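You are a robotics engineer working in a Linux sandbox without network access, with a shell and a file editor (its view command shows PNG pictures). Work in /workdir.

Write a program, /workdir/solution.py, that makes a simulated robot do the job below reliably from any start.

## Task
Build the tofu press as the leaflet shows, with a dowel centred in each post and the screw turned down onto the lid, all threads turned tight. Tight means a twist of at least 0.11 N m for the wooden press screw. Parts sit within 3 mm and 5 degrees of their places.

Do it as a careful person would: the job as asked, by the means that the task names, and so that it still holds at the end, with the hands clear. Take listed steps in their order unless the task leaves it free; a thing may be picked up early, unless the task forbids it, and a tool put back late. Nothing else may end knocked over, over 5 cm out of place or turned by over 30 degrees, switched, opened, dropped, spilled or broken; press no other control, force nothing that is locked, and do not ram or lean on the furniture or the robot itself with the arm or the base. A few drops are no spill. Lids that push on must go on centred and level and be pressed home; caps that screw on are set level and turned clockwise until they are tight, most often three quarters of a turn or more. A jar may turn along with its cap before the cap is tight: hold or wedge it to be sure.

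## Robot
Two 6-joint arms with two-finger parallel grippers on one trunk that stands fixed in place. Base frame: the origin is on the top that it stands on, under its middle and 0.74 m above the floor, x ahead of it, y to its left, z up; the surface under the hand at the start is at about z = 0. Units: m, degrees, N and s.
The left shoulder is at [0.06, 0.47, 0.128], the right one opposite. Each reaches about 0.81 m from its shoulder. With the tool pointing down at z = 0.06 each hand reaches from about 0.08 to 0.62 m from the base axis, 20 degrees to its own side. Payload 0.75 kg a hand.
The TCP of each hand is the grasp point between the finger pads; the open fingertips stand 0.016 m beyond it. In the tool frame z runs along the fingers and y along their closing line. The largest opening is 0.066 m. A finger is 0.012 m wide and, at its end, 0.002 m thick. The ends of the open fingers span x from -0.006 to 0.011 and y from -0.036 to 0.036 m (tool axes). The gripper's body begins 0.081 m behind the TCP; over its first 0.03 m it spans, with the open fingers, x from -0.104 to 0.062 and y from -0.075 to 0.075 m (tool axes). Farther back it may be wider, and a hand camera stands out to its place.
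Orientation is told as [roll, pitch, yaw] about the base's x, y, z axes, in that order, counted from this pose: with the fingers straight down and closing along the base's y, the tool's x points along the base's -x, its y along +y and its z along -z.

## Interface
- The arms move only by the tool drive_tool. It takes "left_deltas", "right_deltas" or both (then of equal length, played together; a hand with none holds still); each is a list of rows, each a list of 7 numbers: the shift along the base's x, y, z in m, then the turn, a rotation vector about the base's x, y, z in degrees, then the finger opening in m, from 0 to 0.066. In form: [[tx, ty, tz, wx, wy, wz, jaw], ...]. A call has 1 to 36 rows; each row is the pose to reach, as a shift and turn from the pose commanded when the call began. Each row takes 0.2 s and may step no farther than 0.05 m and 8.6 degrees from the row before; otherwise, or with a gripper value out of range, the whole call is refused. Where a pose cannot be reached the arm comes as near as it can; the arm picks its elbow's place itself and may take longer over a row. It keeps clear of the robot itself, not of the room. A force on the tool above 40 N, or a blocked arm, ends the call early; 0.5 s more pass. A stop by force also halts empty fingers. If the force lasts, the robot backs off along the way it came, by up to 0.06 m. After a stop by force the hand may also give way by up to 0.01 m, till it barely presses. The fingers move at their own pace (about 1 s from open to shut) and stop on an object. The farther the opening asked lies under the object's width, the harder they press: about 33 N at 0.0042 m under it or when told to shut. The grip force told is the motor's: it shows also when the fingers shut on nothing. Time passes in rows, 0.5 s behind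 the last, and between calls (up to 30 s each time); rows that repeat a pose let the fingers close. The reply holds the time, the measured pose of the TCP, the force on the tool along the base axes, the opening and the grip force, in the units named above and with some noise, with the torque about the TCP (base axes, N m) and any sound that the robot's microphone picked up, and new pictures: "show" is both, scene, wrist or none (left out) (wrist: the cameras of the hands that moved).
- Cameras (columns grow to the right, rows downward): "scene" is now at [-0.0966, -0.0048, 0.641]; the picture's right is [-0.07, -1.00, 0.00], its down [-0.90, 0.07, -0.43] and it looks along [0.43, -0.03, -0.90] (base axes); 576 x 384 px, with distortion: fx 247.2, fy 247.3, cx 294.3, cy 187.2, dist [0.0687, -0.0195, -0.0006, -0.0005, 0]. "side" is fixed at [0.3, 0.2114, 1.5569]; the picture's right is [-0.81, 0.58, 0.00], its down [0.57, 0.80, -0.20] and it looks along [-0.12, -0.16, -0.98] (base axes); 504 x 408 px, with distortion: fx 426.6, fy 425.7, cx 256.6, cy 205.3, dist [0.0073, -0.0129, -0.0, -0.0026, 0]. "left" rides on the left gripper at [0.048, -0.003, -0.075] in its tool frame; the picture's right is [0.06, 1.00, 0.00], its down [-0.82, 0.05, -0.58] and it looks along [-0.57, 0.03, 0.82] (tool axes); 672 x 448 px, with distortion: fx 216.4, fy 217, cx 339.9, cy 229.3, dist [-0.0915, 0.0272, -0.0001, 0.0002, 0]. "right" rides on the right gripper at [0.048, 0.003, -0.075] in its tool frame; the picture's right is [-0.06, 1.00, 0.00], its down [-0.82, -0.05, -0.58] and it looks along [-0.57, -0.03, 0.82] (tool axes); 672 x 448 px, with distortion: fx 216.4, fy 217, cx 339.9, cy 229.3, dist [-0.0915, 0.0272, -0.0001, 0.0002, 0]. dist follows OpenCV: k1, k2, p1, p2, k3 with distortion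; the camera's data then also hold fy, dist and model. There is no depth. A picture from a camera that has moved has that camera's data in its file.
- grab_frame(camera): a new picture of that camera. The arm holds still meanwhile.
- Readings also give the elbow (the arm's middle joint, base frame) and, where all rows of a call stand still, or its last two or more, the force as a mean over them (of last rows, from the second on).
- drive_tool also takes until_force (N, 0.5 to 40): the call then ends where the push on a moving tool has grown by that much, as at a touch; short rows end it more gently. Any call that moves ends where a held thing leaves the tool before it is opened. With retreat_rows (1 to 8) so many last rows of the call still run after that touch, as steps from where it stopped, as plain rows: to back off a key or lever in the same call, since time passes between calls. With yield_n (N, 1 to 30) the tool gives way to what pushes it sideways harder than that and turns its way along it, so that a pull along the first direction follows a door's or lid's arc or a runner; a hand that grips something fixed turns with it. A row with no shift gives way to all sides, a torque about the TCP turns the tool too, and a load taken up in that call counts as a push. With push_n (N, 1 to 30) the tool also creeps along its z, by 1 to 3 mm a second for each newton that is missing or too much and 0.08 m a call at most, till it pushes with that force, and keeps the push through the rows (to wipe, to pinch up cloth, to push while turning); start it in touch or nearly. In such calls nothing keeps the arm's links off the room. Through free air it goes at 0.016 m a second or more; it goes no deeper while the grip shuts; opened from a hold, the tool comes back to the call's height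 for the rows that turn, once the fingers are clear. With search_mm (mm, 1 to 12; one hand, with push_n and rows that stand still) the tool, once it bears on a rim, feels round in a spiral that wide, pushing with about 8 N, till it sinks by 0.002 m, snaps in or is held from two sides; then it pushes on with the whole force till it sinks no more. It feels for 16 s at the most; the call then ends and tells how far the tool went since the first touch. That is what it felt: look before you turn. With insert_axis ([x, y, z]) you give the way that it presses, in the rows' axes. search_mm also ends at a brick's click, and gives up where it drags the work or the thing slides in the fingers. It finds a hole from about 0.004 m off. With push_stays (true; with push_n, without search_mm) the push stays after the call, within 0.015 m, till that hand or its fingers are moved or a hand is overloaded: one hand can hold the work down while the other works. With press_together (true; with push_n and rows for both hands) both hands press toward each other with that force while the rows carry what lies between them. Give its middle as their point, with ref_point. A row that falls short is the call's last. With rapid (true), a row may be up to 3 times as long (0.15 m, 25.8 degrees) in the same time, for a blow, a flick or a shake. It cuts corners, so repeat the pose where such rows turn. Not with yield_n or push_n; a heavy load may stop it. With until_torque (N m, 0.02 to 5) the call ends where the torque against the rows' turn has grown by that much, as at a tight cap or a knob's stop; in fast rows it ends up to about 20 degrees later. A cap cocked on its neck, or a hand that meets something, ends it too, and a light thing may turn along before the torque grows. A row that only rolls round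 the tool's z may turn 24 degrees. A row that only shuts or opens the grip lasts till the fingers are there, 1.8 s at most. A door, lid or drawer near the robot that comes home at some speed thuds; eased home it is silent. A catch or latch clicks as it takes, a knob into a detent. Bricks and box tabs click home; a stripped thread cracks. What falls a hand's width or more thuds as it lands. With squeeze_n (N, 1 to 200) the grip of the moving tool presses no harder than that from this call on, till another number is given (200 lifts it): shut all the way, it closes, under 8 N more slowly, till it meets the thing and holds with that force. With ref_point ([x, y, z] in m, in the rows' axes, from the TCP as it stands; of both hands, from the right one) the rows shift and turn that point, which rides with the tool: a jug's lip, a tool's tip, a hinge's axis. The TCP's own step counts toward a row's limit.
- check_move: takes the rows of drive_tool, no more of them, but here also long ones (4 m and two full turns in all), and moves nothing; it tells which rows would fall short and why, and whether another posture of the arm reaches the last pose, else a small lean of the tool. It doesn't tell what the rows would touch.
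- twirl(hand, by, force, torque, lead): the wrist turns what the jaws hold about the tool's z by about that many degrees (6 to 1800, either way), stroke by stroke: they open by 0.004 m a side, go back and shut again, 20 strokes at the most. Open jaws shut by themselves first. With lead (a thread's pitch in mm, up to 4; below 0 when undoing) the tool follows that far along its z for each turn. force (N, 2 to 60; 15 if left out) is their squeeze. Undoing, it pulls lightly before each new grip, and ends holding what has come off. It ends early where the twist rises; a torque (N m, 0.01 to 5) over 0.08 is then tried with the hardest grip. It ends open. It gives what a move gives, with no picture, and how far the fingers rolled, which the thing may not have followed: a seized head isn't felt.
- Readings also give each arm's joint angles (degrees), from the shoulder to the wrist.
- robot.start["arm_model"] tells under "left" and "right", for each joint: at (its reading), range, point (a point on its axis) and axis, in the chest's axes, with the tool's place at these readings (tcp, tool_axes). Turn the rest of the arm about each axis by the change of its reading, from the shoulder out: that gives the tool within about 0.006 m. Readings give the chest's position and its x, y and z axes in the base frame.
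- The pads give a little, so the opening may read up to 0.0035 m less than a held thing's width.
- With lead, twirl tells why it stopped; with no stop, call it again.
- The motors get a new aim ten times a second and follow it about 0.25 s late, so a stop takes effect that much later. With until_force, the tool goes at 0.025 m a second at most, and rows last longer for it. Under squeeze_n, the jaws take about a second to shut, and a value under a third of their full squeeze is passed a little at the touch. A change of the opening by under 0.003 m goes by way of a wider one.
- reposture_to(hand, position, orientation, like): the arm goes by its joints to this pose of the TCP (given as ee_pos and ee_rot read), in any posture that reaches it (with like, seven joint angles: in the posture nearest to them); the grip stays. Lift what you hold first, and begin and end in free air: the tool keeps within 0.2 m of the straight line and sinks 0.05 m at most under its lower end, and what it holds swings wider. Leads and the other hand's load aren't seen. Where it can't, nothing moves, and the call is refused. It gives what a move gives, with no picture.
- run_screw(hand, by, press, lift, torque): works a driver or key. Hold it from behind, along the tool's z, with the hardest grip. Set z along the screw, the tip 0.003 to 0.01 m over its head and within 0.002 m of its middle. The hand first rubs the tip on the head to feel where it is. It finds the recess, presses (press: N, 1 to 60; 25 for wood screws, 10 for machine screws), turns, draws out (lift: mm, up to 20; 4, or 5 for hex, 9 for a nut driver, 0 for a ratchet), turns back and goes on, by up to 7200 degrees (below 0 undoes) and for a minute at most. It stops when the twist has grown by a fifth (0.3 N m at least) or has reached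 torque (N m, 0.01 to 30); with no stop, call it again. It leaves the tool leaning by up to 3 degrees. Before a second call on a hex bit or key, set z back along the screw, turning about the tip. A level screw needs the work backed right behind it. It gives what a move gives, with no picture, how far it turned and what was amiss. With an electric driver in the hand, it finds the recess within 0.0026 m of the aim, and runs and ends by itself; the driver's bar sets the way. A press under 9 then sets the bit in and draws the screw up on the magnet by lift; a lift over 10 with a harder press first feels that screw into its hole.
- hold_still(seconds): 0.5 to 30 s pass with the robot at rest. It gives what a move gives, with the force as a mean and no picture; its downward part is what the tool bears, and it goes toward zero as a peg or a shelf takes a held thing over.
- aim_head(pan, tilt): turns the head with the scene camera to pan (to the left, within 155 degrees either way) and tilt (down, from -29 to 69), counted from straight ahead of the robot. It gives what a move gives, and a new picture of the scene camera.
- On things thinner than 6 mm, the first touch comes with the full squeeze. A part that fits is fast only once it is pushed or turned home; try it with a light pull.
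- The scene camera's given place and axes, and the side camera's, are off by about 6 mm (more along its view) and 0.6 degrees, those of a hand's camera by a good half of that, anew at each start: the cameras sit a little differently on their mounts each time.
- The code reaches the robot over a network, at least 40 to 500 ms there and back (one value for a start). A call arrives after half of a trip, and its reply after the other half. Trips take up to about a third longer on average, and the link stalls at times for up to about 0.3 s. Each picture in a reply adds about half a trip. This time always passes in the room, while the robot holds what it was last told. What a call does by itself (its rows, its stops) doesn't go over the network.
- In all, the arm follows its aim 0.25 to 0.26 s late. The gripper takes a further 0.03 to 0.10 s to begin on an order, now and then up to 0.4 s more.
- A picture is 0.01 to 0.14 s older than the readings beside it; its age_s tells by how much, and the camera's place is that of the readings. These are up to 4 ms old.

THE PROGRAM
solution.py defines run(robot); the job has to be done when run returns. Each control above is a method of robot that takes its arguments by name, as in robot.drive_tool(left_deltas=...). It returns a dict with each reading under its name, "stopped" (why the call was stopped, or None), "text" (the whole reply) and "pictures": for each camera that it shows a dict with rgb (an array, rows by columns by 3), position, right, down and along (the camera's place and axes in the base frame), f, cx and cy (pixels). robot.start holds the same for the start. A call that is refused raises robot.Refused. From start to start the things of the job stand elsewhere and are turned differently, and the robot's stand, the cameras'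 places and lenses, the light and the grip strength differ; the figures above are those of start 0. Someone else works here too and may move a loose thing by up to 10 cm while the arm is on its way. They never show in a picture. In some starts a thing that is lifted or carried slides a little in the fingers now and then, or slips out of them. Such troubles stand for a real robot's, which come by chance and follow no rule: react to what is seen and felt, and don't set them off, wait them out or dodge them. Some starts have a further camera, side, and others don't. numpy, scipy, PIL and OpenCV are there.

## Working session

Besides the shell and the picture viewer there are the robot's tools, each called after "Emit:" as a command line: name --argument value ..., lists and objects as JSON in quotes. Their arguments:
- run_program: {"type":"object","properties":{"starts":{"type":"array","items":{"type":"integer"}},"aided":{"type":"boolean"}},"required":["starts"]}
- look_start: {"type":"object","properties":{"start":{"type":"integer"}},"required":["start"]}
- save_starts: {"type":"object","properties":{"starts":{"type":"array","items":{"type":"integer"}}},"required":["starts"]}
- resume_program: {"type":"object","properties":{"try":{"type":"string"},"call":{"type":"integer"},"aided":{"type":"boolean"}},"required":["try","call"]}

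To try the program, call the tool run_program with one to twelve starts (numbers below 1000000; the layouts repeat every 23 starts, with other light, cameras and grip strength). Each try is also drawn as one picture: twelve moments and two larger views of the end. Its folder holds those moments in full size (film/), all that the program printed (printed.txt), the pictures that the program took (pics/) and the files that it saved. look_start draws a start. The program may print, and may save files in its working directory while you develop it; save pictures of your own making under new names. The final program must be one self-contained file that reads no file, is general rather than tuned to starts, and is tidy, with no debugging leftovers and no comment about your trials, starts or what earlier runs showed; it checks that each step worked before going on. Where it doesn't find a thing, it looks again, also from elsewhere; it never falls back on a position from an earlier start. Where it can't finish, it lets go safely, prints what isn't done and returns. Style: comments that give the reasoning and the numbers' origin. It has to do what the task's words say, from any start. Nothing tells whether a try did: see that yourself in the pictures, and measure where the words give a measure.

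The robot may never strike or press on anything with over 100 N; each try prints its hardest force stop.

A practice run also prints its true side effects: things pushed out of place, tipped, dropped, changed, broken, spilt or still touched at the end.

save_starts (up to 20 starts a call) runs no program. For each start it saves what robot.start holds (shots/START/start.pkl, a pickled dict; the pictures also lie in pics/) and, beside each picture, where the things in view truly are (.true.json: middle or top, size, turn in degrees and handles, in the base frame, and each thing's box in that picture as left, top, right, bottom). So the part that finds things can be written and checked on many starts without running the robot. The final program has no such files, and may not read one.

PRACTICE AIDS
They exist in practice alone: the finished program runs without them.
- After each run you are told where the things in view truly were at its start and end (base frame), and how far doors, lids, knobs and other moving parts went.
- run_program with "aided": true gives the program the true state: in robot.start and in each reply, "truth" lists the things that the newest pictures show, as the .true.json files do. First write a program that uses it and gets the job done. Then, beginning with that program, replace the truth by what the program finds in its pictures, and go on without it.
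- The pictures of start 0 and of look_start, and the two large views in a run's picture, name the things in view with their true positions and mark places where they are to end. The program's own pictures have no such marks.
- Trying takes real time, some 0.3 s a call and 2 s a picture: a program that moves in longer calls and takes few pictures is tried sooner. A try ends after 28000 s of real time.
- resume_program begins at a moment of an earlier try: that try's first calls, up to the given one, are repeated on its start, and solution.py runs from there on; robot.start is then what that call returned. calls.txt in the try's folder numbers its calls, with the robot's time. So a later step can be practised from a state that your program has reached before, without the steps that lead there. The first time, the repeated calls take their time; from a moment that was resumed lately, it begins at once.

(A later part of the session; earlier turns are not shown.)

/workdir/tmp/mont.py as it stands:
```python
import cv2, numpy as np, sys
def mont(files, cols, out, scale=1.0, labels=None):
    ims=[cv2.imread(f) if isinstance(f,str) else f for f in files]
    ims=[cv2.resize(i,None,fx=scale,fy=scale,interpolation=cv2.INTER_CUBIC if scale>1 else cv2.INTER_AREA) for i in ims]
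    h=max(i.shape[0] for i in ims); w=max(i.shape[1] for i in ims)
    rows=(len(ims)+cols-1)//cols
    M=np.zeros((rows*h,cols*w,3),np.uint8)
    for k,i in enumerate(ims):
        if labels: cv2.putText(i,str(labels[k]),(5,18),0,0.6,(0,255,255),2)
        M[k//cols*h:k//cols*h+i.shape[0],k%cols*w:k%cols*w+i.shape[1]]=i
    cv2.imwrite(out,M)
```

View /workdir/tmp/a.png

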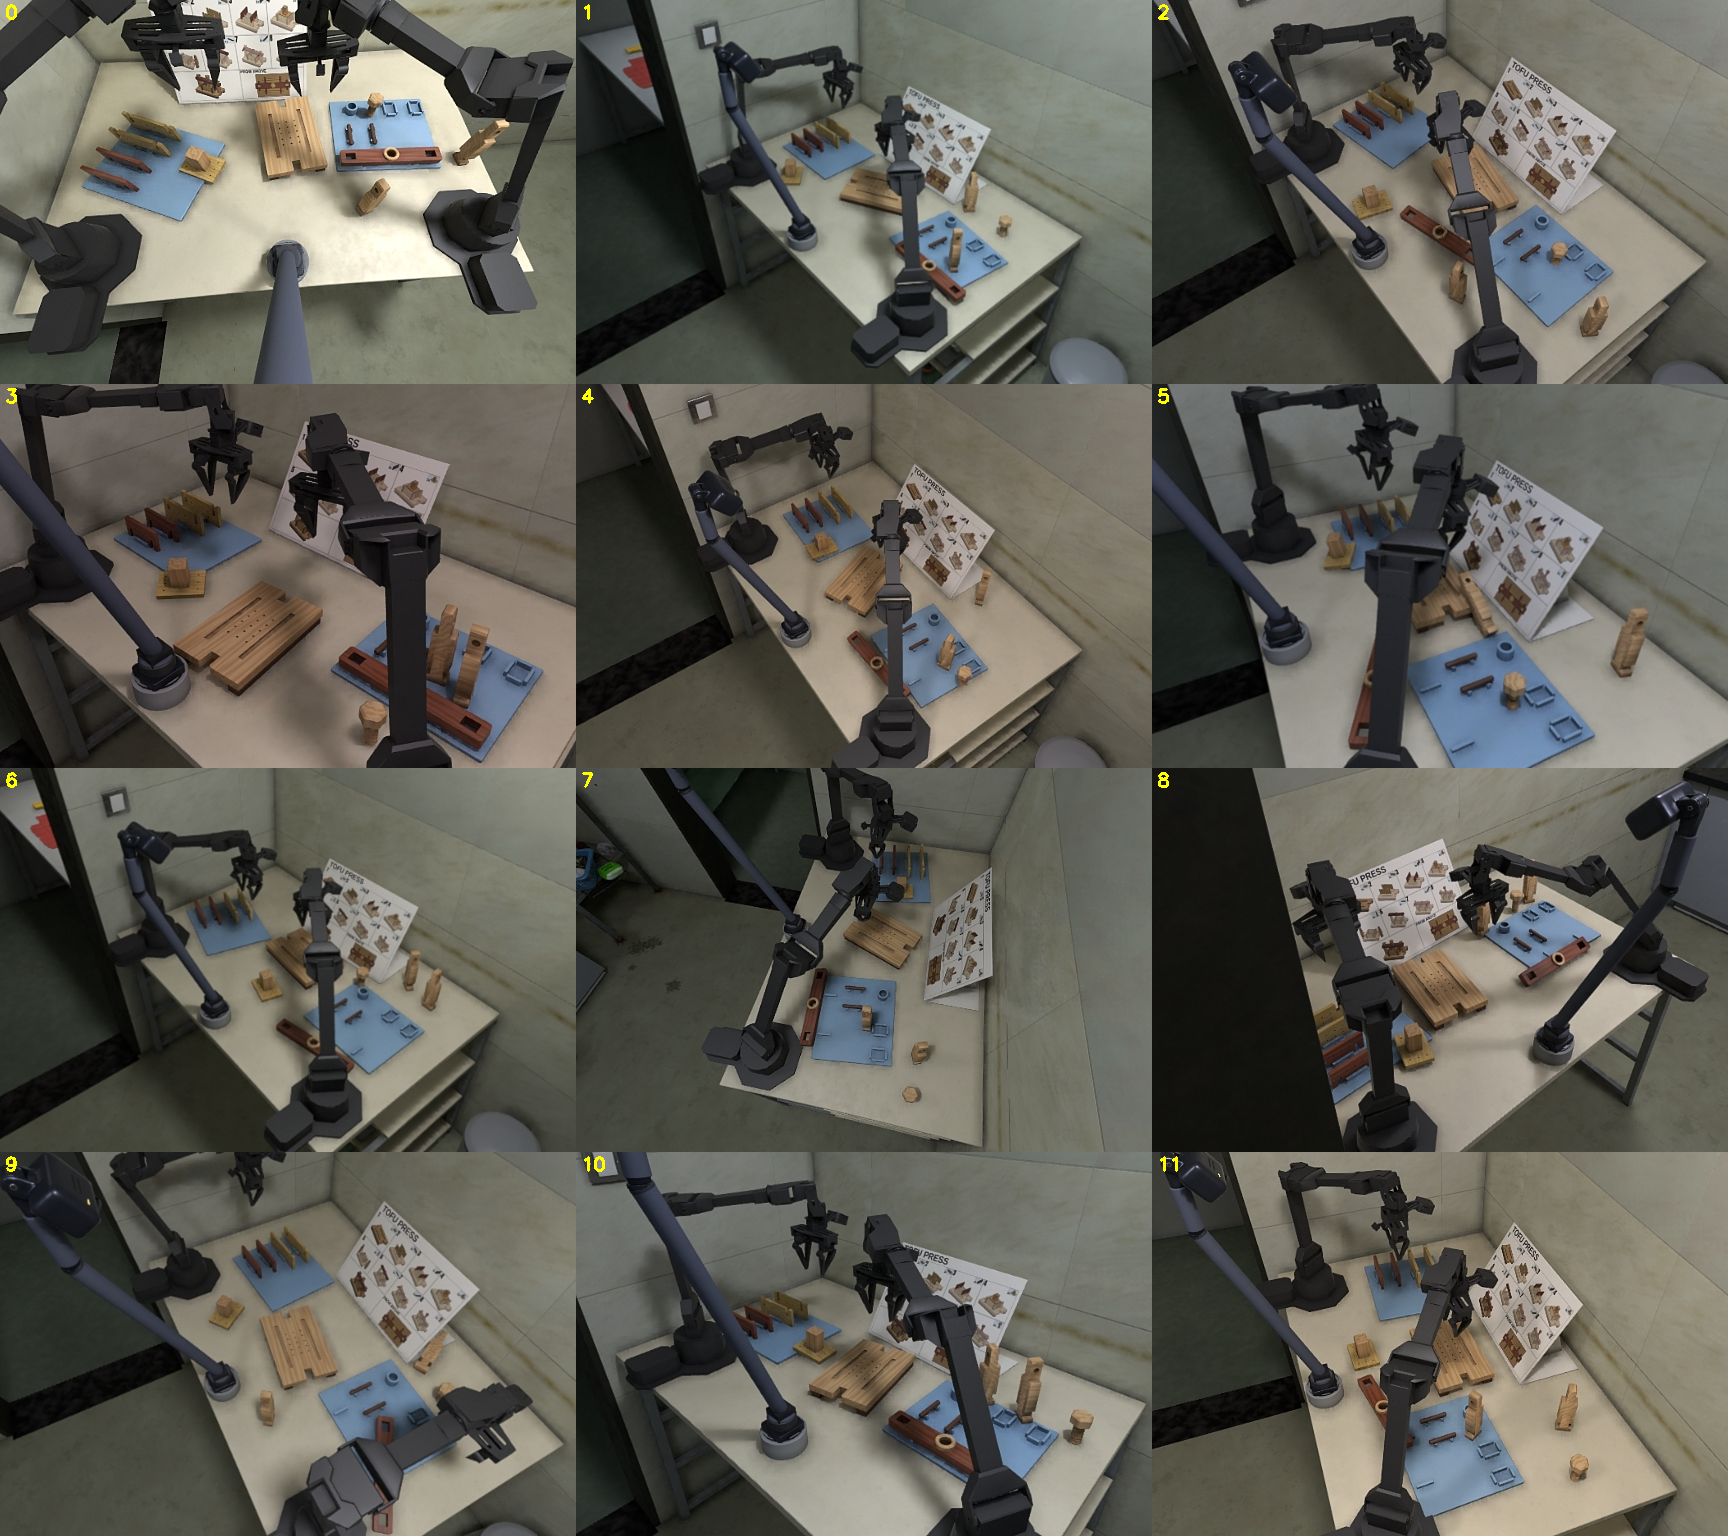

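View /workdir/tmp/b.png

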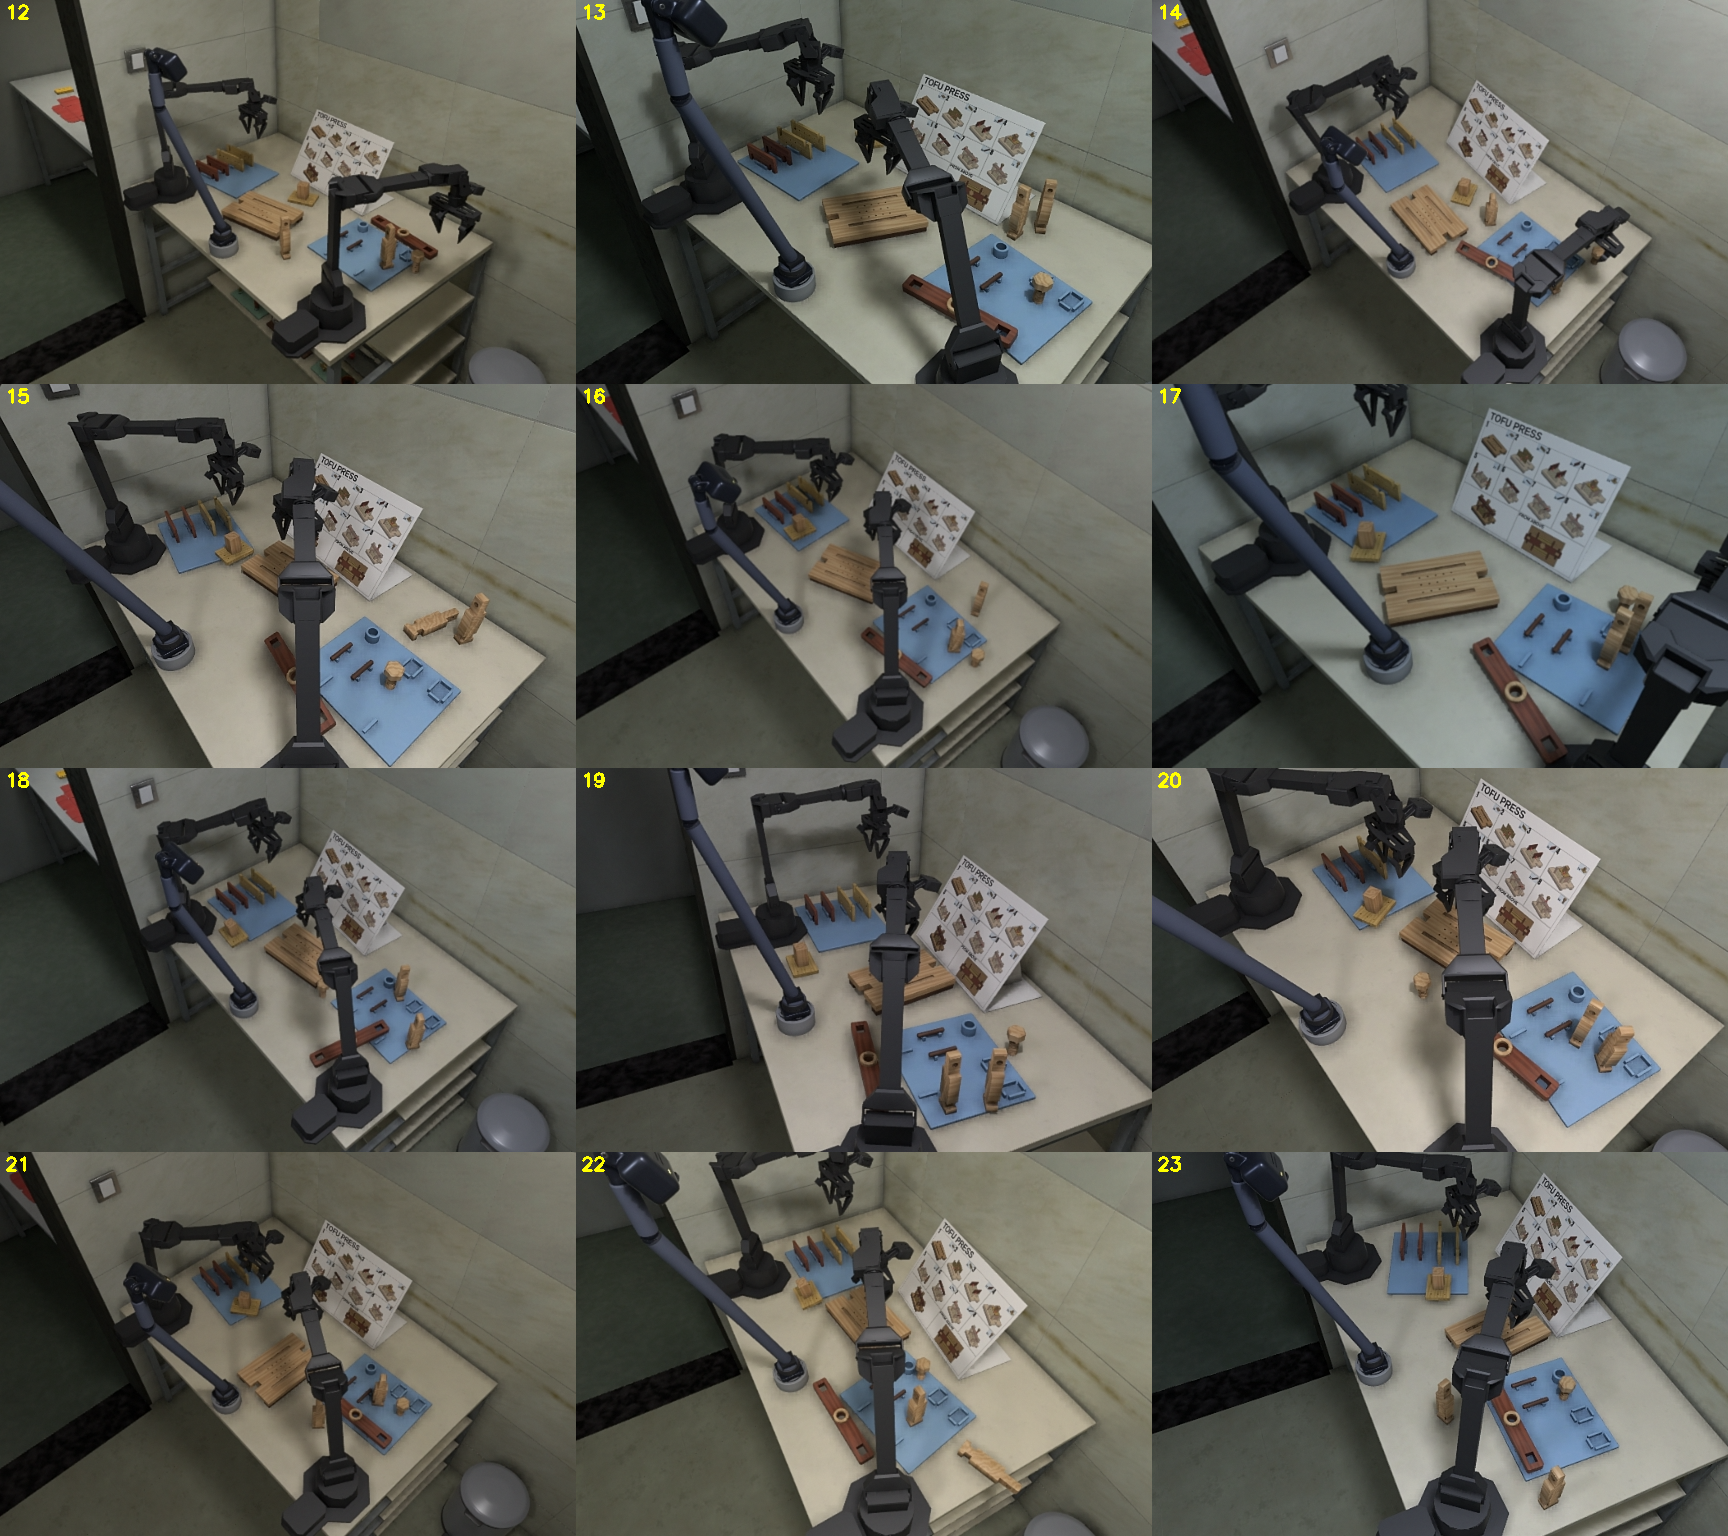

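```bash
cd /workdir; python3 - <<'E'
import json,glob,pickle
for s in range(40):
    th={}
    for f in glob.glob(f'/workdir/shots/{s}/pics/*.true.json'):
        for t in json.load(open(f))['things']:
            th[(t['name'],tuple(t['centre']))]=t
    st=pickle.load(open(f'shots/{s}/start.pkl','rb'))
    P=st['pictures']
    if s<23:
      print('---',s, len(th), 'scene',P['scene']['position'].round(2).tolist(),P['scene']['f'],'side',P['side']['position'].round(2).tolist() if 'side' in P else None, 'head',st.get('head pan, tilt'),'L',st['left_ee_pos'],'R',st['right_ee_pos'])
      print('    '+' | '.join(f"{th[k]['name'].split()[-1]} {th[k]['centre'][0]:.2f},{th[k]['centre'][1]:.2f},{th[k]['centre'][2]:.3f},y{th[k]['yaw']:.0f}"+(f",T{th[k]['tilt']}" if th[k]['tilt'] else '') for k in sorted(th) if th[k]['name'].split()[-1] in ('base','post','lid','beam','screw')))
    else:
      print('---',s, len(th), 'scene',P['scene']['position'].round(2).tolist(),P['scene']['f'],'side',P['side']['position'].round(2).tolist() if 'side' in P else None,P['left']['f'],P['left']['rgb'].shape,st['arm_model']['left']['point'][0],st['arm_model']['right']['point'][0])
E
```

```text
--- 0 15 scene [-0.1, -0.0, 0.64] 247.2 side [0.3, 0.21, 1.56] head [-4.2, 64.7] L [0.319, 0.1521, 0.2829] R [0.3426, -0.0854, 0.231]
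    lid 0.29,0.23,0.048,y-116 | beam 0.27,-0.31,0.033,y-92 | post 0.13,-0.22,0.082,y21 | post 0.26,-0.52,0.082,y94 | base 0.37,-0.03,0.020,y7 | screw 0.44,-0.29,0.049,y90
--- 1 15 scene [-0.64, -1.13, 1.24] 518.2 side [-0.04, 0.28, 1.14] head None L [0.4246, 0.3526, 0.2315] R [0.3477, -0.0575, 0.2302]
    lid 0.17,0.33,0.038,y50 | beam 0.22,-0.38,0.033,y-92 | post 0.29,-0.41,0.092,y-38 | post 0.55,-0.25,0.082,y-127 | base 0.36,0.01,0.020,y119 | screw 0.54,-0.41,0.039,y32
--- 2 15 scene [-0.31, -0.76, 1.26] 518.2 side [0.05, -0.26, 1.21] head None L [0.3555, 0.2836, 0.2597] R [0.2889, -0.0001, 0.2296]
    lid 0.10,0.15,0.038,y-15 | beam 0.19,-0.07,0.021,y104,T6 | post 0.12,-0.26,0.082,y-155 | post 0.32,-0.53,0.082,y-121 | base 0.39,0.02,0.020,y79 | screw 0.40,-0.34,0.049,y-170
--- 3 15 scene [-0.32, -0.63, 0.72] 518.2 side [-0.02, 0.07, 1.17] head None L [0.3146, 0.1599, 0.2317] R [0.3317, -0.1178, 0.2313]
    lid 0.21,0.22,0.044,y-44,T11 | beam 0.27,-0.35,0.033,y-89 | post 0.34,-0.42,0.092,y104 | post 0.35,-0.36,0.092,y12 | base 0.20,-0.03,0.020,y5 | screw 0.16,-0.35,0.039,y177
--- 4 15 scene [-0.34, -0.93, 1.48] 518.2 side [0.37, -0.08, 1.16] head None L [0.3732, 0.3837, 0.2803] R [0.3519, -0.0365, 0.2271]
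    lid 0.27,0.28,0.048,y-7 | beam 0.15,-0.25,0.020,y93,T14 | post 0.33,-0.38,0.092,y-155 | post 0.60,-0.24,0.082,y125 | base 0.31,0.05,0.020,y-157 | screw 0.33,-0.46,0.049,y-8
--- 5 15 scene [0.01, -0.78, 0.7] 431.2 side [0.36, -0.15, 1.54] head None L [0.2971, 0.1919, 0.2749] R [0.3446, -0.0765, 0.2307]
    lid 0.20,0.30,0.045,y64,T8 | beam 0.14,-0.19,0.015,y-120 | post 0.42,-0.11,0.057,y178,T62 | post 0.62,-0.38,0.082,y-16 | base 0.36,0.03,0.020,y87 | screw 0.35,-0.36,0.049,y114
--- 6 15 scene [-0.56, -1.04, 1.3] 518.2 side [-0.02, -0.17, 1.14] head None L [0.293, 0.1983, 0.2768] R [0.3457, -0.0724, 0.2516]
    lid 0.21,0.00,0.038,y74 | beam 0.17,-0.30,0.015,y101 | post 0.58,-0.41,0.082,y-179 | post 0.60,-0.31,0.082,y149 | base 0.41,0.03,0.020,y-95 | screw 0.47,-0.21,0.049,y-9
--- 7 15 scene [0.43, -0.62, 1.04] 307.8 side [0.01, -1.01, 0.35] head None L [0.284, 0.2112, 0.3027] R [0.2881, -0.0091, 0.2302]
    lid 0.37,0.29,0.048,y9 | beam 0.16,-0.28,0.020,y-84,T15 | post 0.35,-0.32,0.092,y-177 | post 0.53,-0.39,0.082,y20 | base 0.34,0.04,0.020,y158 | screw 0.52,-0.50,0.039,y-117
--- 8 15 scene [-0.49, 0.77, 1.05] 518.2 side [-0.0, -0.01, 1.18] head None L [0.3673, 0.3797, 0.3111] R [0.2887, -0.0101, 0.2306]
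    lid 0.23,0.28,0.048,y-19 | beam 0.21,-0.26,0.024,y89,T31 | post 0.47,-0.20,0.092,y9 | post 0.51,-0.46,0.082,y-20 | base 0.36,0.09,0.020,y170 | screw 0.50,-0.38,0.039,y-66
--- 9 14 scene [-0.06, -0.55, 1.0] 374.0 side [-0.08, 0.13, 1.13] head None L [0.3067, 0.4225, 0.2867] R [0.3952, -0.47, 0.2034]
    lid 0.11,0.25,0.038,y-145 | beam 0.27,-0.43,0.028,y53,T6 | post 0.07,-0.16,0.082,y-38 | post 0.62,-0.20,0.016,y90,T89 | base 0.26,0.01,0.020,y-100 | screw 0.54,-0.34,0.039,y-85
--- 10 15 scene [-0.4, -0.63, 0.69] 436.8 side [-0.02, 0.08, 1.21] head None L [0.3298, 0.257, 0.2558] R [0.2882, -0.0173, 0.2301]
    lid 0.29,0.24,0.044,y-83,T6 | beam 0.20,-0.28,0.033,y-90 | post 0.41,-0.25,0.092,y-126 | post 0.43,-0.35,0.092,y-36 | base 0.29,0.03,0.020,y12 | screw 0.44,-0.46,0.039,y-174
--- 11 15 scene [-0.01, -1.0, 1.15] 518.2 side [0.04, 0.25, 1.2] head None L [0.2905, 0.2025, 0.3008] R [0.3374, -0.1034, 0.2596]
    lid 0.14,0.11,0.038,y-90 | beam 0.14,-0.12,0.025,y-81,T4 | post 0.34,-0.27,0.092,y120 | post 0.57,-0.33,0.082,y61 | base 0.38,0.01,0.020,y-89 | screw 0.53,-0.47,0.039,y69
--- 12 15 scene [-0.75, -1.25, 1.13] 518.2 side [-0.04, -0.31, 1.19] head None L [0.3601, 0.2952, 0.232] R [0.3969, -0.6063, 0.2218]
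    lid 0.42,0.06,0.038,y-63 | beam 0.52,-0.36,0.015,y88 | post 0.14,-0.17,0.082,y159 | post 0.35,-0.44,0.092,y69 | base 0.21,0.06,0.020,y104 | screw 0.41,-0.51,0.039,y-17
--- 13 15 scene [-0.48, -0.74, 0.96] 518.2 side [0.35, 0.21, 1.18] head None L [0.2721, 0.2264, 0.3078] R [0.2881, -0.0199, 0.23]
    lid 0.60,0.34,0.038,y-122 | beam 0.20,-0.33,0.027,y95,T8 | post 0.53,-0.28,0.082,y-92 | post 0.60,-0.32,0.082,y-56 | base 0.31,0.03,0.020,y149 | screw 0.36,-0.45,0.049,y109
--- 14 14 scene [-0.55, -0.81, 1.58] 518.2 side [-0.08, 0.49, 1.5] head None L [0.2594, 0.3289, 0.353] R [0.3957, -0.4705, 0.2038]
    lid 0.39,0.08,0.038,y27 | beam 0.23,-0.22,0.031,y102,T21 | post 0.31,-0.42,0.092,y-16 | post 0.36,-0.09,0.082,y-128 | base 0.20,0.08,0.020,y-96 | screw 0.50,-0.45,0.039,y30
--- 15 15 scene [-0.1, -0.65, 0.83] 375.0 side [0.03, -0.02, 1.19] head None L [0.3342, 0.251, 0.2327] R [0.3512, -0.0448, 0.2331]
    lid 0.33,0.25,0.048,y3 | beam 0.20,-0.26,0.021,y-99,T19 | post 0.60,-0.35,0.013,y-110,T90 | post 0.63,-0.43,0.082,y-108 | base 0.40,0.04,0.020,y99 | screw 0.36,-0.41,0.049,y22
--- 16 15 scene [-0.43, -0.95, 1.52] 518.2 side [0.02, 0.03, 1.19] head None L [0.3419, 0.2393, 0.2323] R [0.3475, -0.0628, 0.2306]
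    lid 0.27,0.33,0.048,y176 | beam 0.20,-0.34,0.021,y-82,T8 | post 0.37,-0.44,0.092,y-130 | post 0.54,-0.37,0.082,y-66 | base 0.29,0.03,0.020,y-64 | screw 0.39,-0.52,0.039,y-138
--- 17 15 scene [-0.32, -0.49, 0.86] 463.8 side [-0.1, 0.05, 1.15] head None L [0.2906, 0.3018, 0.3355] R [0.3953, -0.4695, 0.2034]
    lid 0.20,0.31,0.048,y-140 | beam 0.12,-0.25,0.021,y71,T4 | post 0.32,-0.33,0.092,y-84 | post 0.38,-0.34,0.092,y-81 | base 0.22,0.07,0.020,y147 | screw 0.46,-0.29,0.039,y110
--- 18 15 scene [-0.52, -0.95, 1.47] 518.2 side [-0.15, 0.1, 1.14] head None L [0.3297, 0.3095, 0.3112] R [0.2873, -0.0289, 0.2296]
    lid 0.16,0.31,0.043,y-94,T8 | beam 0.18,-0.34,0.022,y-11,T3 | post 0.34,-0.47,0.092,y59 | post 0.44,-0.31,0.092,y151 | base 0.30,0.04,0.020,y-82 | screw 0.24,-0.14,0.039,y-6
--- 19 15 scene [-0.2, -1.02, 0.94] 518.2 side [0.28, -0.02, 1.2] head None L [0.4026, 0.4312, 0.2532] R [0.2882, -0.0215, 0.2307]
    lid 0.08,0.24,0.038,y-91 | beam 0.12,-0.21,0.015,y-101 | post 0.23,-0.40,0.092,y174 | post 0.33,-0.43,0.092,y157 | base 0.33,0.04,0.020,y6 | screw 0.47,-0.31,0.039,y-173
--- 20 15 scene [-0.07, -0.55, 0.92] 432.4 side [0.58, 0.03, 1.12] head None L [0.3199, 0.1487, 0.2309] R [0.3437, -0.0784, 0.2298]
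    lid 0.29,0.23,0.048,y-156 | beam 0.28,-0.31,0.025,y96,T4 | post 0.44,-0.47,0.092,y-36 | post 0.44,-0.40,0.092,y-75 | base 0.40,-0.01,0.020,y-77 | screw 0.23,-0.08,0.039,y-175
--- 21 15 scene [-0.41, -0.82, 1.58] 518.2 side [0.06, -0.04, 1.17] head None L [0.304, 0.1804, 0.2784] R [0.2789, -0.0747, 0.2717]
    lid 0.31,0.28,0.048,y-52 | beam 0.27,-0.35,0.033,y-87 | post 0.17,-0.28,0.082,y50 | post 0.37,-0.36,0.092,y38 | base 0.22,-0.04,0.020,y180 | screw 0.40,-0.43,0.049,y-143
--- 22 15 scene [-0.09, -0.67, 0.99] 384.1 side [-0.04, -0.01, 1.23] head None L [0.3083, 0.2826, 0.3387] R [0.2883, -0.0152, 0.2306]
    lid 0.17,0.30,0.045,y87,T11 | beam 0.07,-0.20,0.015,y94 | post 0.25,-0.30,0.092,y89 | post 0.35,-0.50,0.013,y169,T90 | base 0.30,0.08,0.020,y-84 | screw 0.34,-0.19,0.049,y112
--- 23 15 scene [-0.13, -0.87, 1.19] 518.2 side [-0.25, -0.14, 1.47] 216.4 (448, 672, 3) [0.06, 0.47, -0.048] [0.06, -0.47, -0.048]
--- 24 15 scene [-0.42, -0.78, 1.11] 518.2 side [0.55, 0.02, 1.17] 216.4 (448, 672, 3) [0.06, 0.47, -0.048] [0.06, -0.47, -0.048]
--- 25 15 scene [-0.18, 0.61, 0.97] 435.5 side [0.25, 0.42, 1.53] 216.4 (448, 672, 3) [0.06, 0.47, -0.048] [0.06, -0.47, -0.048]
--- 26 15 scene [-0.01, -0.62, 0.93] 360.4 side [0.07, 0.31, 1.14] 216.4 (448, 672, 3) [0.06, 0.47, -0.048] [0.06, -0.47, -0.048]
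--- 27 15 scene [-0.45, -0.83, 1.48] 518.2 side [0.07, -0.19, 1.11] 216.4 (448, 672, 3) [0.06, 0.47, -0.048] [0.06, -0.47, -0.048]
--- 28 15 scene [-0.23, -0.97, 0.93] 518.2 side [0.4, 0.28, 1.18] 216.4 (448, 672, 3) [0.06, 0.47, -0.048] [0.06, -0.47, -0.048]
--- 29 15 scene [-0.4, -1.03, 1.41] 518.2 side [0.44, 0.04, 1.2] 216.4 (448, 672, 3) [0.06, 0.47, -0.048] [0.06, -0.47, -0.048]
--- 30 15 scene [-0.41, -0.78, 1.14] 518.2 side [0.38, 0.17, 1.59] 216.4 (448, 672, 3) [0.06, 0.47, -0.048] [0.06, -0.47, -0.048]
--- 31 14 scene [-0.37, -0.99, 0.88] 518.2 side [0.22, 0.18, 1.55] 216.4 (448, 672, 3) [0.06, 0.47, -0.048] [0.06, -0.47, -0.048]
--- 32 14 scene [-0.24, -0.57, 0.89] 444.7 side [-0.12, 0.02, 1.5] 216.4 (448, 672, 3) [0.06, 0.47, -0.048] [0.06, -0.47, -0.048]
--- 33 15 scene [-0.93, -0.96, 1.13] 518.2 side [0.3, 0.1, 1.58] 216.4 (448, 672, 3) [0.06, 0.47, -0.048] [0.06, -0.47, -0.048]
--- 34 15 scene [-0.42, -1.04, 1.51] 518.2 side [0.03, 0.37, 1.17] 216.4 (448, 672, 3) [0.06, 0.47, -0.048] [0.06, -0.47, -0.048]
--- 35 15 scene [-0.86, -1.58, 1.53] 518.2 side [0.01, -0.17, 1.23] 216.4 (448, 672, 3) [0.06, 0.47, -0.048] [0.06, -0.47, -0.048]
--- 36 15 scene [-0.57, -0.99, 1.3] 518.2 side [0.02, -0.19, 1.12] 216.4 (448, 672, 3) [0.06, 0.47, -0.048] [0.06, -0.47, -0.048]
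--- 37 15 scene [-0.48, -0.83, 1.04] 518.2 side [-0.04, 0.15, 1.21] 216.4 (448, 672, 3) [0.06, 0.47, -0.048] [0.06, -0.47, -0.048]
--- 38 15 scene [-0.12, -0.69, 1.28] 518.2 side [0.62, 0.18, 1.18] 216.4 (448, 672, 3) [0.06, 0.47, -0.048] [0.06, -0.47, -0.048]
--- 39 15 scene [-0.09, -0.7, 0.84] 399.8 side [-0.04, 0.06, 1.17] 216.4 (448, 672, 3) [0.06, 0.47, -0.048] [0.06, -0.47, -0.048]
```

```bash
cd /workdir; mkdir -p dev; cat > dev/x0.py <<'E'
import numpy as np, pickle, time, os
from scipy.spatial.transform import Rotation as Rot
R0=np.diag([-1.,1,-1])
def rpy(r,p,y): return Rot.from_euler('xyz',[r,p,y],degrees=True).as_matrix()@R0
class A:
    def __init__(s,robot,h):
        s.r=robot;s.h=h;st=robot.start
        s.p=np.array(st[h+'_ee_pos']);s.R=rpy(*st[h+'_ee_rot']);s.j=0.066
    def go(s,p,R,j=None,show='none',step=0.03,**kw):
        if j is not None:s.j=j
        d=np.array(p)-s.p;w=Rot.from_matrix(R@s.R.T).as_rotvec(degrees=True)
        n=int(max(1,np.ceil(np.linalg.norm(d)/step),np.ceil(np.linalg.norm(w)/7)))
        rows=[[*(d*k/n),*(w*k/n),s.j] for k in range(1,n+1)]
        rows=[[float(x) for x in r] for r in rows]
        rows+=[rows[-1]]
        o=s.r.drive_tool(**{s.h+'_deltas':rows},show=show,**kw)
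        s.p=np.array(p,float);s.R=R
        print(s.h,'cmd',np.round(p,4),'got',o[s.h+'_ee_pos'],o[s.h+'_ee_rot'],o[s.h+'_contact_force'],o['stopped'],o['time_s'])
        return o
def run(robot):
    print(os.getcwd(), [a for a in dir(robot) if not a.startswith('_')])
    L=A(robot,'left');R=A(robot,'right')
    o=R.go([0.33,-0.3,0.3],rpy(0,0,0),show='wrist')
    print(o['text']); print({k:v for k,v in o.items() if k not in('pictures','text')})
    print(robot.check_move(left_deltas=[[0.1,0,0,0,-50,0,0.066]]))
    L.go([0.42,0.11,0.30],rpy(0,-55,0),show='wrist')
    for z in (0.29,0.2,0.13):
      for y in (0.25,0.16,0.07,-0.02):
        L.go([0.545+(z-0.13)*0.45,y,z],rpy(0,-55,0),show='wrist')
E
cp dev/x0.py solution.py
```

```text
(no output)
```

Emit:
run_program --starts '[0]' --aided true

```text
start 0: the program ran to its end; ended at 31 s after 15 calls; force stops 0; side effects: none; picture: runs/003_start0/film.png
truly, at the start (base frame, m): tofu press base middle [0.371, -0.027, 0.02], turned 7.0 degrees; long mould side middle [0.417, 0.371, 0.04], turned -114.0 degrees; short mould side middle [0.307, 0.43, 0.038], turned -114.0 degrees; press post middle [0.26, -0.521, 0.082], turned 94.0 degrees; beam dowel middle [0.36, -0.212, 0.024], turned -92.0 degrees; long mould side middle [0.363, 0.395, 0.04], turned -114.0 degrees; short mould side middle [0.252, 0.454, 0.038], turned -114.0 degrees; press post middle [0.126, -0.216, 0.082], turned 21.0 degrees; beam dowel middle [0.357, -0.282, 0.024], turned -92.0 degrees; mould lid middle [0.289, 0.226, 0.048], turned -116.0 degrees; press beam middle [0.271, -0.309, 0.033], turned -92.0 degrees; wooden press screw middle [0.439, -0.29, 0.049], turned 90.0 degrees; blue draining board middle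 [0.371, -0.314, 0.018], turned -92.0 degrees; blue draining board middle [0.308, 0.358, 0.011], turned -114.0 degrees; tofu press leaflet middle [0.631, 0.112, 0.133], turned -90.0 degrees
truly, at the end (base frame, m): tofu press base middle [0.371, -0.027, 0.02], turned 7.0 degrees; long mould side middle [0.417, 0.371, 0.04], turned -114.0 degrees; short mould side middle [0.307, 0.43, 0.038], turned -114.0 degrees; press post middle [0.26, -0.521, 0.082], turned 94.0 degrees; beam dowel middle [0.36, -0.212, 0.024], turned -92.0 degrees; long mould side middle [0.363, 0.395, 0.04], turned -114.0 degrees; short mould side middle [0.252, 0.454, 0.038], turned -114.0 degrees; press post middle [0.126, -0.216, 0.082], turned 21.0 degrees; beam dowel middle [0.357, -0.282, 0.024], turned -92.0 degrees; mould lid middle [0.289, 0.226, 0.048], turned -116.0 degrees; press beam middle [0.271, -0.309, 0.033], turned -92.0 degrees; wooden press screw middle [0.439, -0.29, 0.049], turned 90.0 degrees; tofu press leaflet middle [0.631, 0.112, 0.133], turned -90.0 degrees; blue draining board middle [0.371, -0.314, 0.018], turned -92.0 degrees; blue draining board middle [0.308, 0.358, 0.011], turned -114.0 degrees
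026, 0.04, 0.164], 'yaw': 21.0, 'tilt': 0, 'foot_top_z': [0.0, 0.164]}, {'name': 'beam dowel', 'centre': [0.357, -0.282, 0.024], 'size': [0.012, 0.074, 0.012], 'yaw': -92.0, 'tilt': 10, 'foot_top_z': [0.017, 0.031]}, {'name': 'mould lid', 'centre': [0.289, 0.226, 0.048], 'size': [0.107, 0.077, 0.075], 'yaw': -116.0, 'tilt': 0, 'foot_top_z': [0.01, 0.085]}, {'name': 'press beam', 'centre': [0.271, -0.309, 0.033], 'size': [0.28, 0.044, 0.03], 'yaw': -92.0, 'tilt': 0, 'foot_top_z': [0.018, 0.048]}, {'name': 'wooden press screw', 'centre': [0.439, -0.29, 0.049], 'size': [0.044, 0.044, 0.078], 'yaw': 90.0, 'tilt': 0, 'foot_top_z': [0.01, 0.088]}, {'name': 'blue draining board', 'centre': [0.371, -0.314, 0.018], 'size': [0.3, 0.26, 0.036], 'yaw': -92.0, 'tilt': 0, 'foot_top_z': [0.0, 0.036]}, {'name': 'blue draining board', 'centre': [0.308, 0.358, 0.011], 'size': [0.3, 0.26, 0.022], 'yaw': -114.0, 'tilt': 0, 'foot_top_z': [0.0, 0.022]}, {'name': 'tofu press leaflet', 'centre': [0.631, 0.112, 0.133], 'size': [0.42, 0.193, 0.265], 'yaw': -90.0, 'tilt': 0, 'foot_top_z': [0.0, 0.265]}], 'pictures': {}}
left cmd [0.42 0.11 0.3 ] got [0.4207, 0.1094, 0.2986] [0.7, -54.7, -1.1] [2.1, -5.8, 4.6] None 5.5
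left cmd [0.617 0.25  0.29 ] got [0.6156, 0.2531, 0.2837] [0.4, -54.4, -0.9] [-12.1, 5.9, -3.6] None 8.7
left cmd [0.617 0.16  0.29 ] got [0.6146, 0.1583, 0.2849] [0.2, -54.5, -1.1] [-15.7, 13.6, -7.8] None 10.4
left cmd [0.617 0.07  0.29 ] got [0.6156, 0.0967, 0.282] [0.7, -54.4, -1.4] [-10.9, 9.1, -3.6] None 12.0
left cmd [ 0.617 -0.02   0.29 ] got [0.6157, 0.0969, 0.2847] [0.1, -54.7, -0.8] [-8.9, 8.8, -1.9] None 13.2
left cmd [0.5765 0.25   0.2   ] got [0.5761, 0.3689, 0.1903] [0.0, -53.9, -0.4] [13.3, -5.9, -1.0] None 16.4
left cmd [0.5765 0.16   0.2   ] got [0.5706, 0.2793, 0.1962] [-0.2, -54.6, -0.6] [-9.1, 6.5, -0.5] None 18.1
left cmd [0.5765 0.07   0.2   ] got [0.5717, 0.1909, 0.1931] [0.1, -54.7, -0.9] [-10.7, 8.3, -2.2] None 19.9
left cmd [ 0.5765 -0.02    0.2   ] got [0.5721, 0.1004, 0.1941] [0.2, -54.8, -0.8] [-12.1, 12.5, -3.1] None 21.9
left cmd [0.545 0.25  0.13 ] got [0.5425, 0.3697, 0.1218] [-0.1, -54.2, -0.5] [12.2, -5.0, -4.0] None 25.0
left cmd [0.545 0.16  0.13 ] got [0.539, 0.2826, 0.1269] [-0.4, -54.8, -0.3] [-9.9, 5.7, 1.4] None 26.8
left cmd [0.545 0.07  0.13 ] got [0.5389, 0.1918, 0.1249] [-0.1, -54.8, -0.7] [-9.0, 8.8, 0.8] None 28.5
left cmd [ 0.545 -0.02   0.13 ] got [0.5413, 0.1007, 0.126] [0.1, -54.9, -0.8] [-8.7, 12.6, -0.1] None 30.5
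```

```bash
cd /workdir; ls -R runs/003_start0 | head -80; cut -c1-900 runs/003_start0/printed.txt | head -40; cat runs/003_start0/calls.txt | cut -c1-200 | head
```

```text
runs/003_start0:
calls.txt
film
film.png
pics
printed.txt
solution.py

runs/003_start0/film:
00_0s.png
01_6s.png
02_6s.png
03_12s.png
04_12s.png
05_18s.png
06_18s.png
07_25s.png
08_25s.png
09_31s.png
10_31s.png
11_31s.png

runs/003_start0/pics:
000_left.json
000_left.png
000_right.json
000_right.png
000_scene.json
000_scene.png
000_side.json
000_side.png
001_right.json
001_right.png
003_left.json
003_left.png
005_left.json
005_left.png
006_left.json
006_left.png
007_left.json
007_left.png
009_left.json
009_left.png
010_left.json
010_left.png
011_left.json
011_left.png
013_left.json
013_left.png
014_left.json
014_left.png
015_left.json
015_left.png
017_left.json
017_left.png
018_left.json
018_left.png
019_left.json
019_left.png
/workdir/runs/003_start0 ['Refused', 'start']
right cmd [ 0.33 -0.3   0.3 ] got [0.3326, -0.2992, 0.3019] [0.1, 0.3, 0.0] [9.9, 6.8, 6.2] None 2.5
time_s: 2.5
left_ee_pos: [0.3194, 0.1515, 0.2818]
left_ee_rot: [0.6, 0.5, -0.2]
left_contact_force: [4.3, -5.2, 3.8]
left_wrist_torque: [0.14, 0.22, -0.01]
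left_gripper_width: 0.0661
left_finger_force: 0.0
left_joint angles: [50.8, 12.4, 0.0, 63.5, 0.0, 105.0, 50.6]
left_elbow: [0.1358, 0.376, 0.4081]
right_ee_pos: [0.3326, -0.2992, 0.3019]
right_ee_rot: [0.1, 0.3, 0.0]
right_contact_force: [9.9, 6.8, 6.2]
right_wrist_torque: [-0.11, 0.07, -0.02]
right_gripper_width: 0.0661
right_finger_force: 0.1
right_joint angles: [31.9, -5.5, 0.0, 82.1, 0.3, 103.6, 31.9]
right_elbow: [0.0907, -0.4544, 0.4293]
right joints allow a turn about the tool's z of: [140.0, -200.0]
chest position: [-0.0002, -0.0001, 0.1281]
chest axes: [[1.0, 0.0, 0.0], [0.0, 1.0, 0.0], [0.0, 0.0, 1.0]]
head pan, tilt: [-4.2, 64.7]
{'stopped': None, 'time_s': 2.5, 'left_ee_pos': [0.3194, 0.1515, 0.2818], 'left_ee_rot': [0.6, 0.5, -0.2], 'left_contact_force': [4.3, -5.2, 3.8], 'left_wrist_torque': [0.14, 0.22, -0.01], 'left_gripper_width': 0.0661, 'left_finger_force': 0.0, 'left_joint angles': [50.8, 12.4, 0.0, 63.5, 0.0, 105.0, 50.6], 'left_elbow': [0.1358, 0.376, 0.4081], 'right_ee_pos': [0.3326, -0.2992, 0.3019], 'right_ee_rot': [0.1, 0.3, 0.0], 'right_contact_force': [9.9, 6.8, 6.2], 'right_wrist_torque': [-0.11, 0.07, -0.02], 'right_gripper_width': 0.0661, 'right_finger_force': 0.1, 'right_joint angles': [31.9, -5.5, 0.0, 82.1, 0.3, 103.6, 31.9], 'right_elbow': [0.0907, -0.4544, 0.4293], "right joints allow a turn about the tool's z of": [140.0, -200.0], 'chest position': [-0.0002, -0.0001, 0.1281], 'chest axes': [[1.0, 0.0, 0.0], [0.0, 1.0, 0.0], [0.0, 0.0, 1.0]], 'head pan, tilt': [-4.2, 64.7], 'truth': [{'na
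{'stopped': None, 'text': 'every row is in reach', 'every row is in reach': '', 'truth': [{'name': 'tofu press base', 'centre': [0.371, -0.027, 0.02], 'size': [0.26, 0.17, 0.04], 'yaw': 7.0, 'tilt': 0, 'foot_top_z': [0.0, 0.04]}, {'name': 'long mould side', 'centre': [0.417, 0.371, 0.04], 'size': [0.16, 0.01, 0.06], 'yaw': -114.0, 'tilt': 0, 'foot_top_z': [0.01, 0.07]}, {'name': 'short mould side', 'centre': [0.307, 0.43, 0.038], 'size': [0.13, 0.01, 0.055], 'yaw': -114.0, 'tilt': 0, 'foot_top_z': [0.01, 0.065]}, {'name': 'press post', 'centre': [0.26, -0.521, 0.082], 'size': [0.026, 0.04, 0.164], 'yaw': 94.0, 'tilt': 0, 'foot_top_z': [0.0, 0.164]}, {'name': 'beam dowel', 'centre': [0.36, -0.212, 0.024], 'size': [0.012, 0.074, 0.012], 'yaw': -92.0, 'tilt': 10, 'foot_top_z': [0.017, 0.031]}, {'name': 'long mould side', 'centre': [0.363, 0.395, 0.04], 'size': [0.16, 0.01, 0.06], 'yaw': -11
left cmd [0.42 0.11 0.3 ] got [0.4207, 0.1094, 0.2986] [0.7, -54.7, -1.1] [2.1, -5.8, 4.6] None 5.5
left cmd [0.617 0.25  0.29 ] got [0.6156, 0.2531, 0.2837] [0.4, -54.4, -0.9] [-12.1, 5.9, -3.6] None 8.7
left cmd [0.617 0.16  0.29 ] got [0.6146, 0.1583, 0.2849] [0.2, -54.5, -1.1] [-15.7, 13.6, -7.8] None 10.4
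left cmd [0.617 0.07  0.29 ] got [0.6156, 0.0967, 0.282] [0.7, -54.4, -1.4] [-10.9, 9.1, -3.6] None 12.0
left cmd [ 0.617 -0.02   0.29 ] got [0.6157, 0.0969, 0.2847] [0.1, -54.7, -0.8] [-8.9, 8.8, -1.9] None 13.2
left cmd [0.5765 0.25   0.2   ] got [0.5761, 0.3689, 0.1903] [0.0, -53.9, -0.4] [13.3, -5.9, -1.0] None 16.4
left cmd [0.5765 0.16   0.2   ] got [0.5706, 0.2793, 0.1962] [-0.2, -54.6, -0.6] [-9.1, 6.5, -0.5] None 18.1
left cmd [0.5765 0.07   0.2   ] got [0.5717, 0.1909, 0.1931] [0.1, -54.7, -0.9] [-10.7, 8.3, -2.2] None 19.9
left cmd [ 0.5765 -0.02    0.2   ] got [0.5721, 0.1004, 0.1941] [0.2, -54.8, -0.8] [-12.1, 12.5, -3.1] None 21.9
left cmd [0.545 0.25  0.13 ] got [0.5425, 0.3697, 0.1218] [-0.1, -54.2, -0.5] [12.2, -5.0, -4.0] None 25.0
left cmd [0.545 0.16  0.13 ] got [0.539, 0.2826, 0.1269] [-0.4, -54.8, -0.3] [-9.9, 5.7, 1.4] None 26.8
left cmd [0.545 0.07  0.13 ] got [0.5389, 0.1918, 0.1249] [-0.1, -54.8, -0.7] [-9.0, 8.8, 0.8] None 28.5
left cmd [ 0.545 -0.02   0.13 ] got [0.5413, 0.1007, 0.126] [0.1, -54.9, -0.8] [-8.7, 12.6, -0.1] None 30.5
1 2.5 s drive_tool
2 3.0 s check_move
3 5.5 s drive_tool
4 8.7 s drive_tool
5 10.4 s drive_tool
6 12.0 s drive_tool
7 13.2 s drive_tool
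8 16.4 s drive_tool
9 18.1 s drive_tool
10 19.9 s drive_tool
```

```bash
cd /workdir; python3 -c "
import sys; sys.path.insert(0,'tmp')
from mont import *
import glob
fs=sorted(glob.glob('runs/003_start0/pics/*_left.png'))[1:]
print(fs)
ims=[cv2.imread(f)[::-1,::-1].copy() for f in fs]
mont([ims[i] for i in (0,2,3,7,8,12)],2,'tmp/a.png',labels=[0,2,3,7,8,12])
"
```

```text
['runs/003_start0/pics/003_left.png', 'runs/003_start0/pics/005_left.png', 'runs/003_start0/pics/006_left.png', 'runs/003_start0/pics/007_left.png', 'runs/003_start0/pics/009_left.png', 'runs/003_start0/pics/010_left.png', 'runs/003_start0/pics/011_left.png', 'runs/003_start0/pics/013_left.png', 'runs/003_start0/pics/014_left.png', 'runs/003_start0/pics/015_left.png', 'runs/003_start0/pics/017_left.png', 'runs/003_start0/pics/018_left.png', 'runs/003_start0/pics/019_left.png']
```

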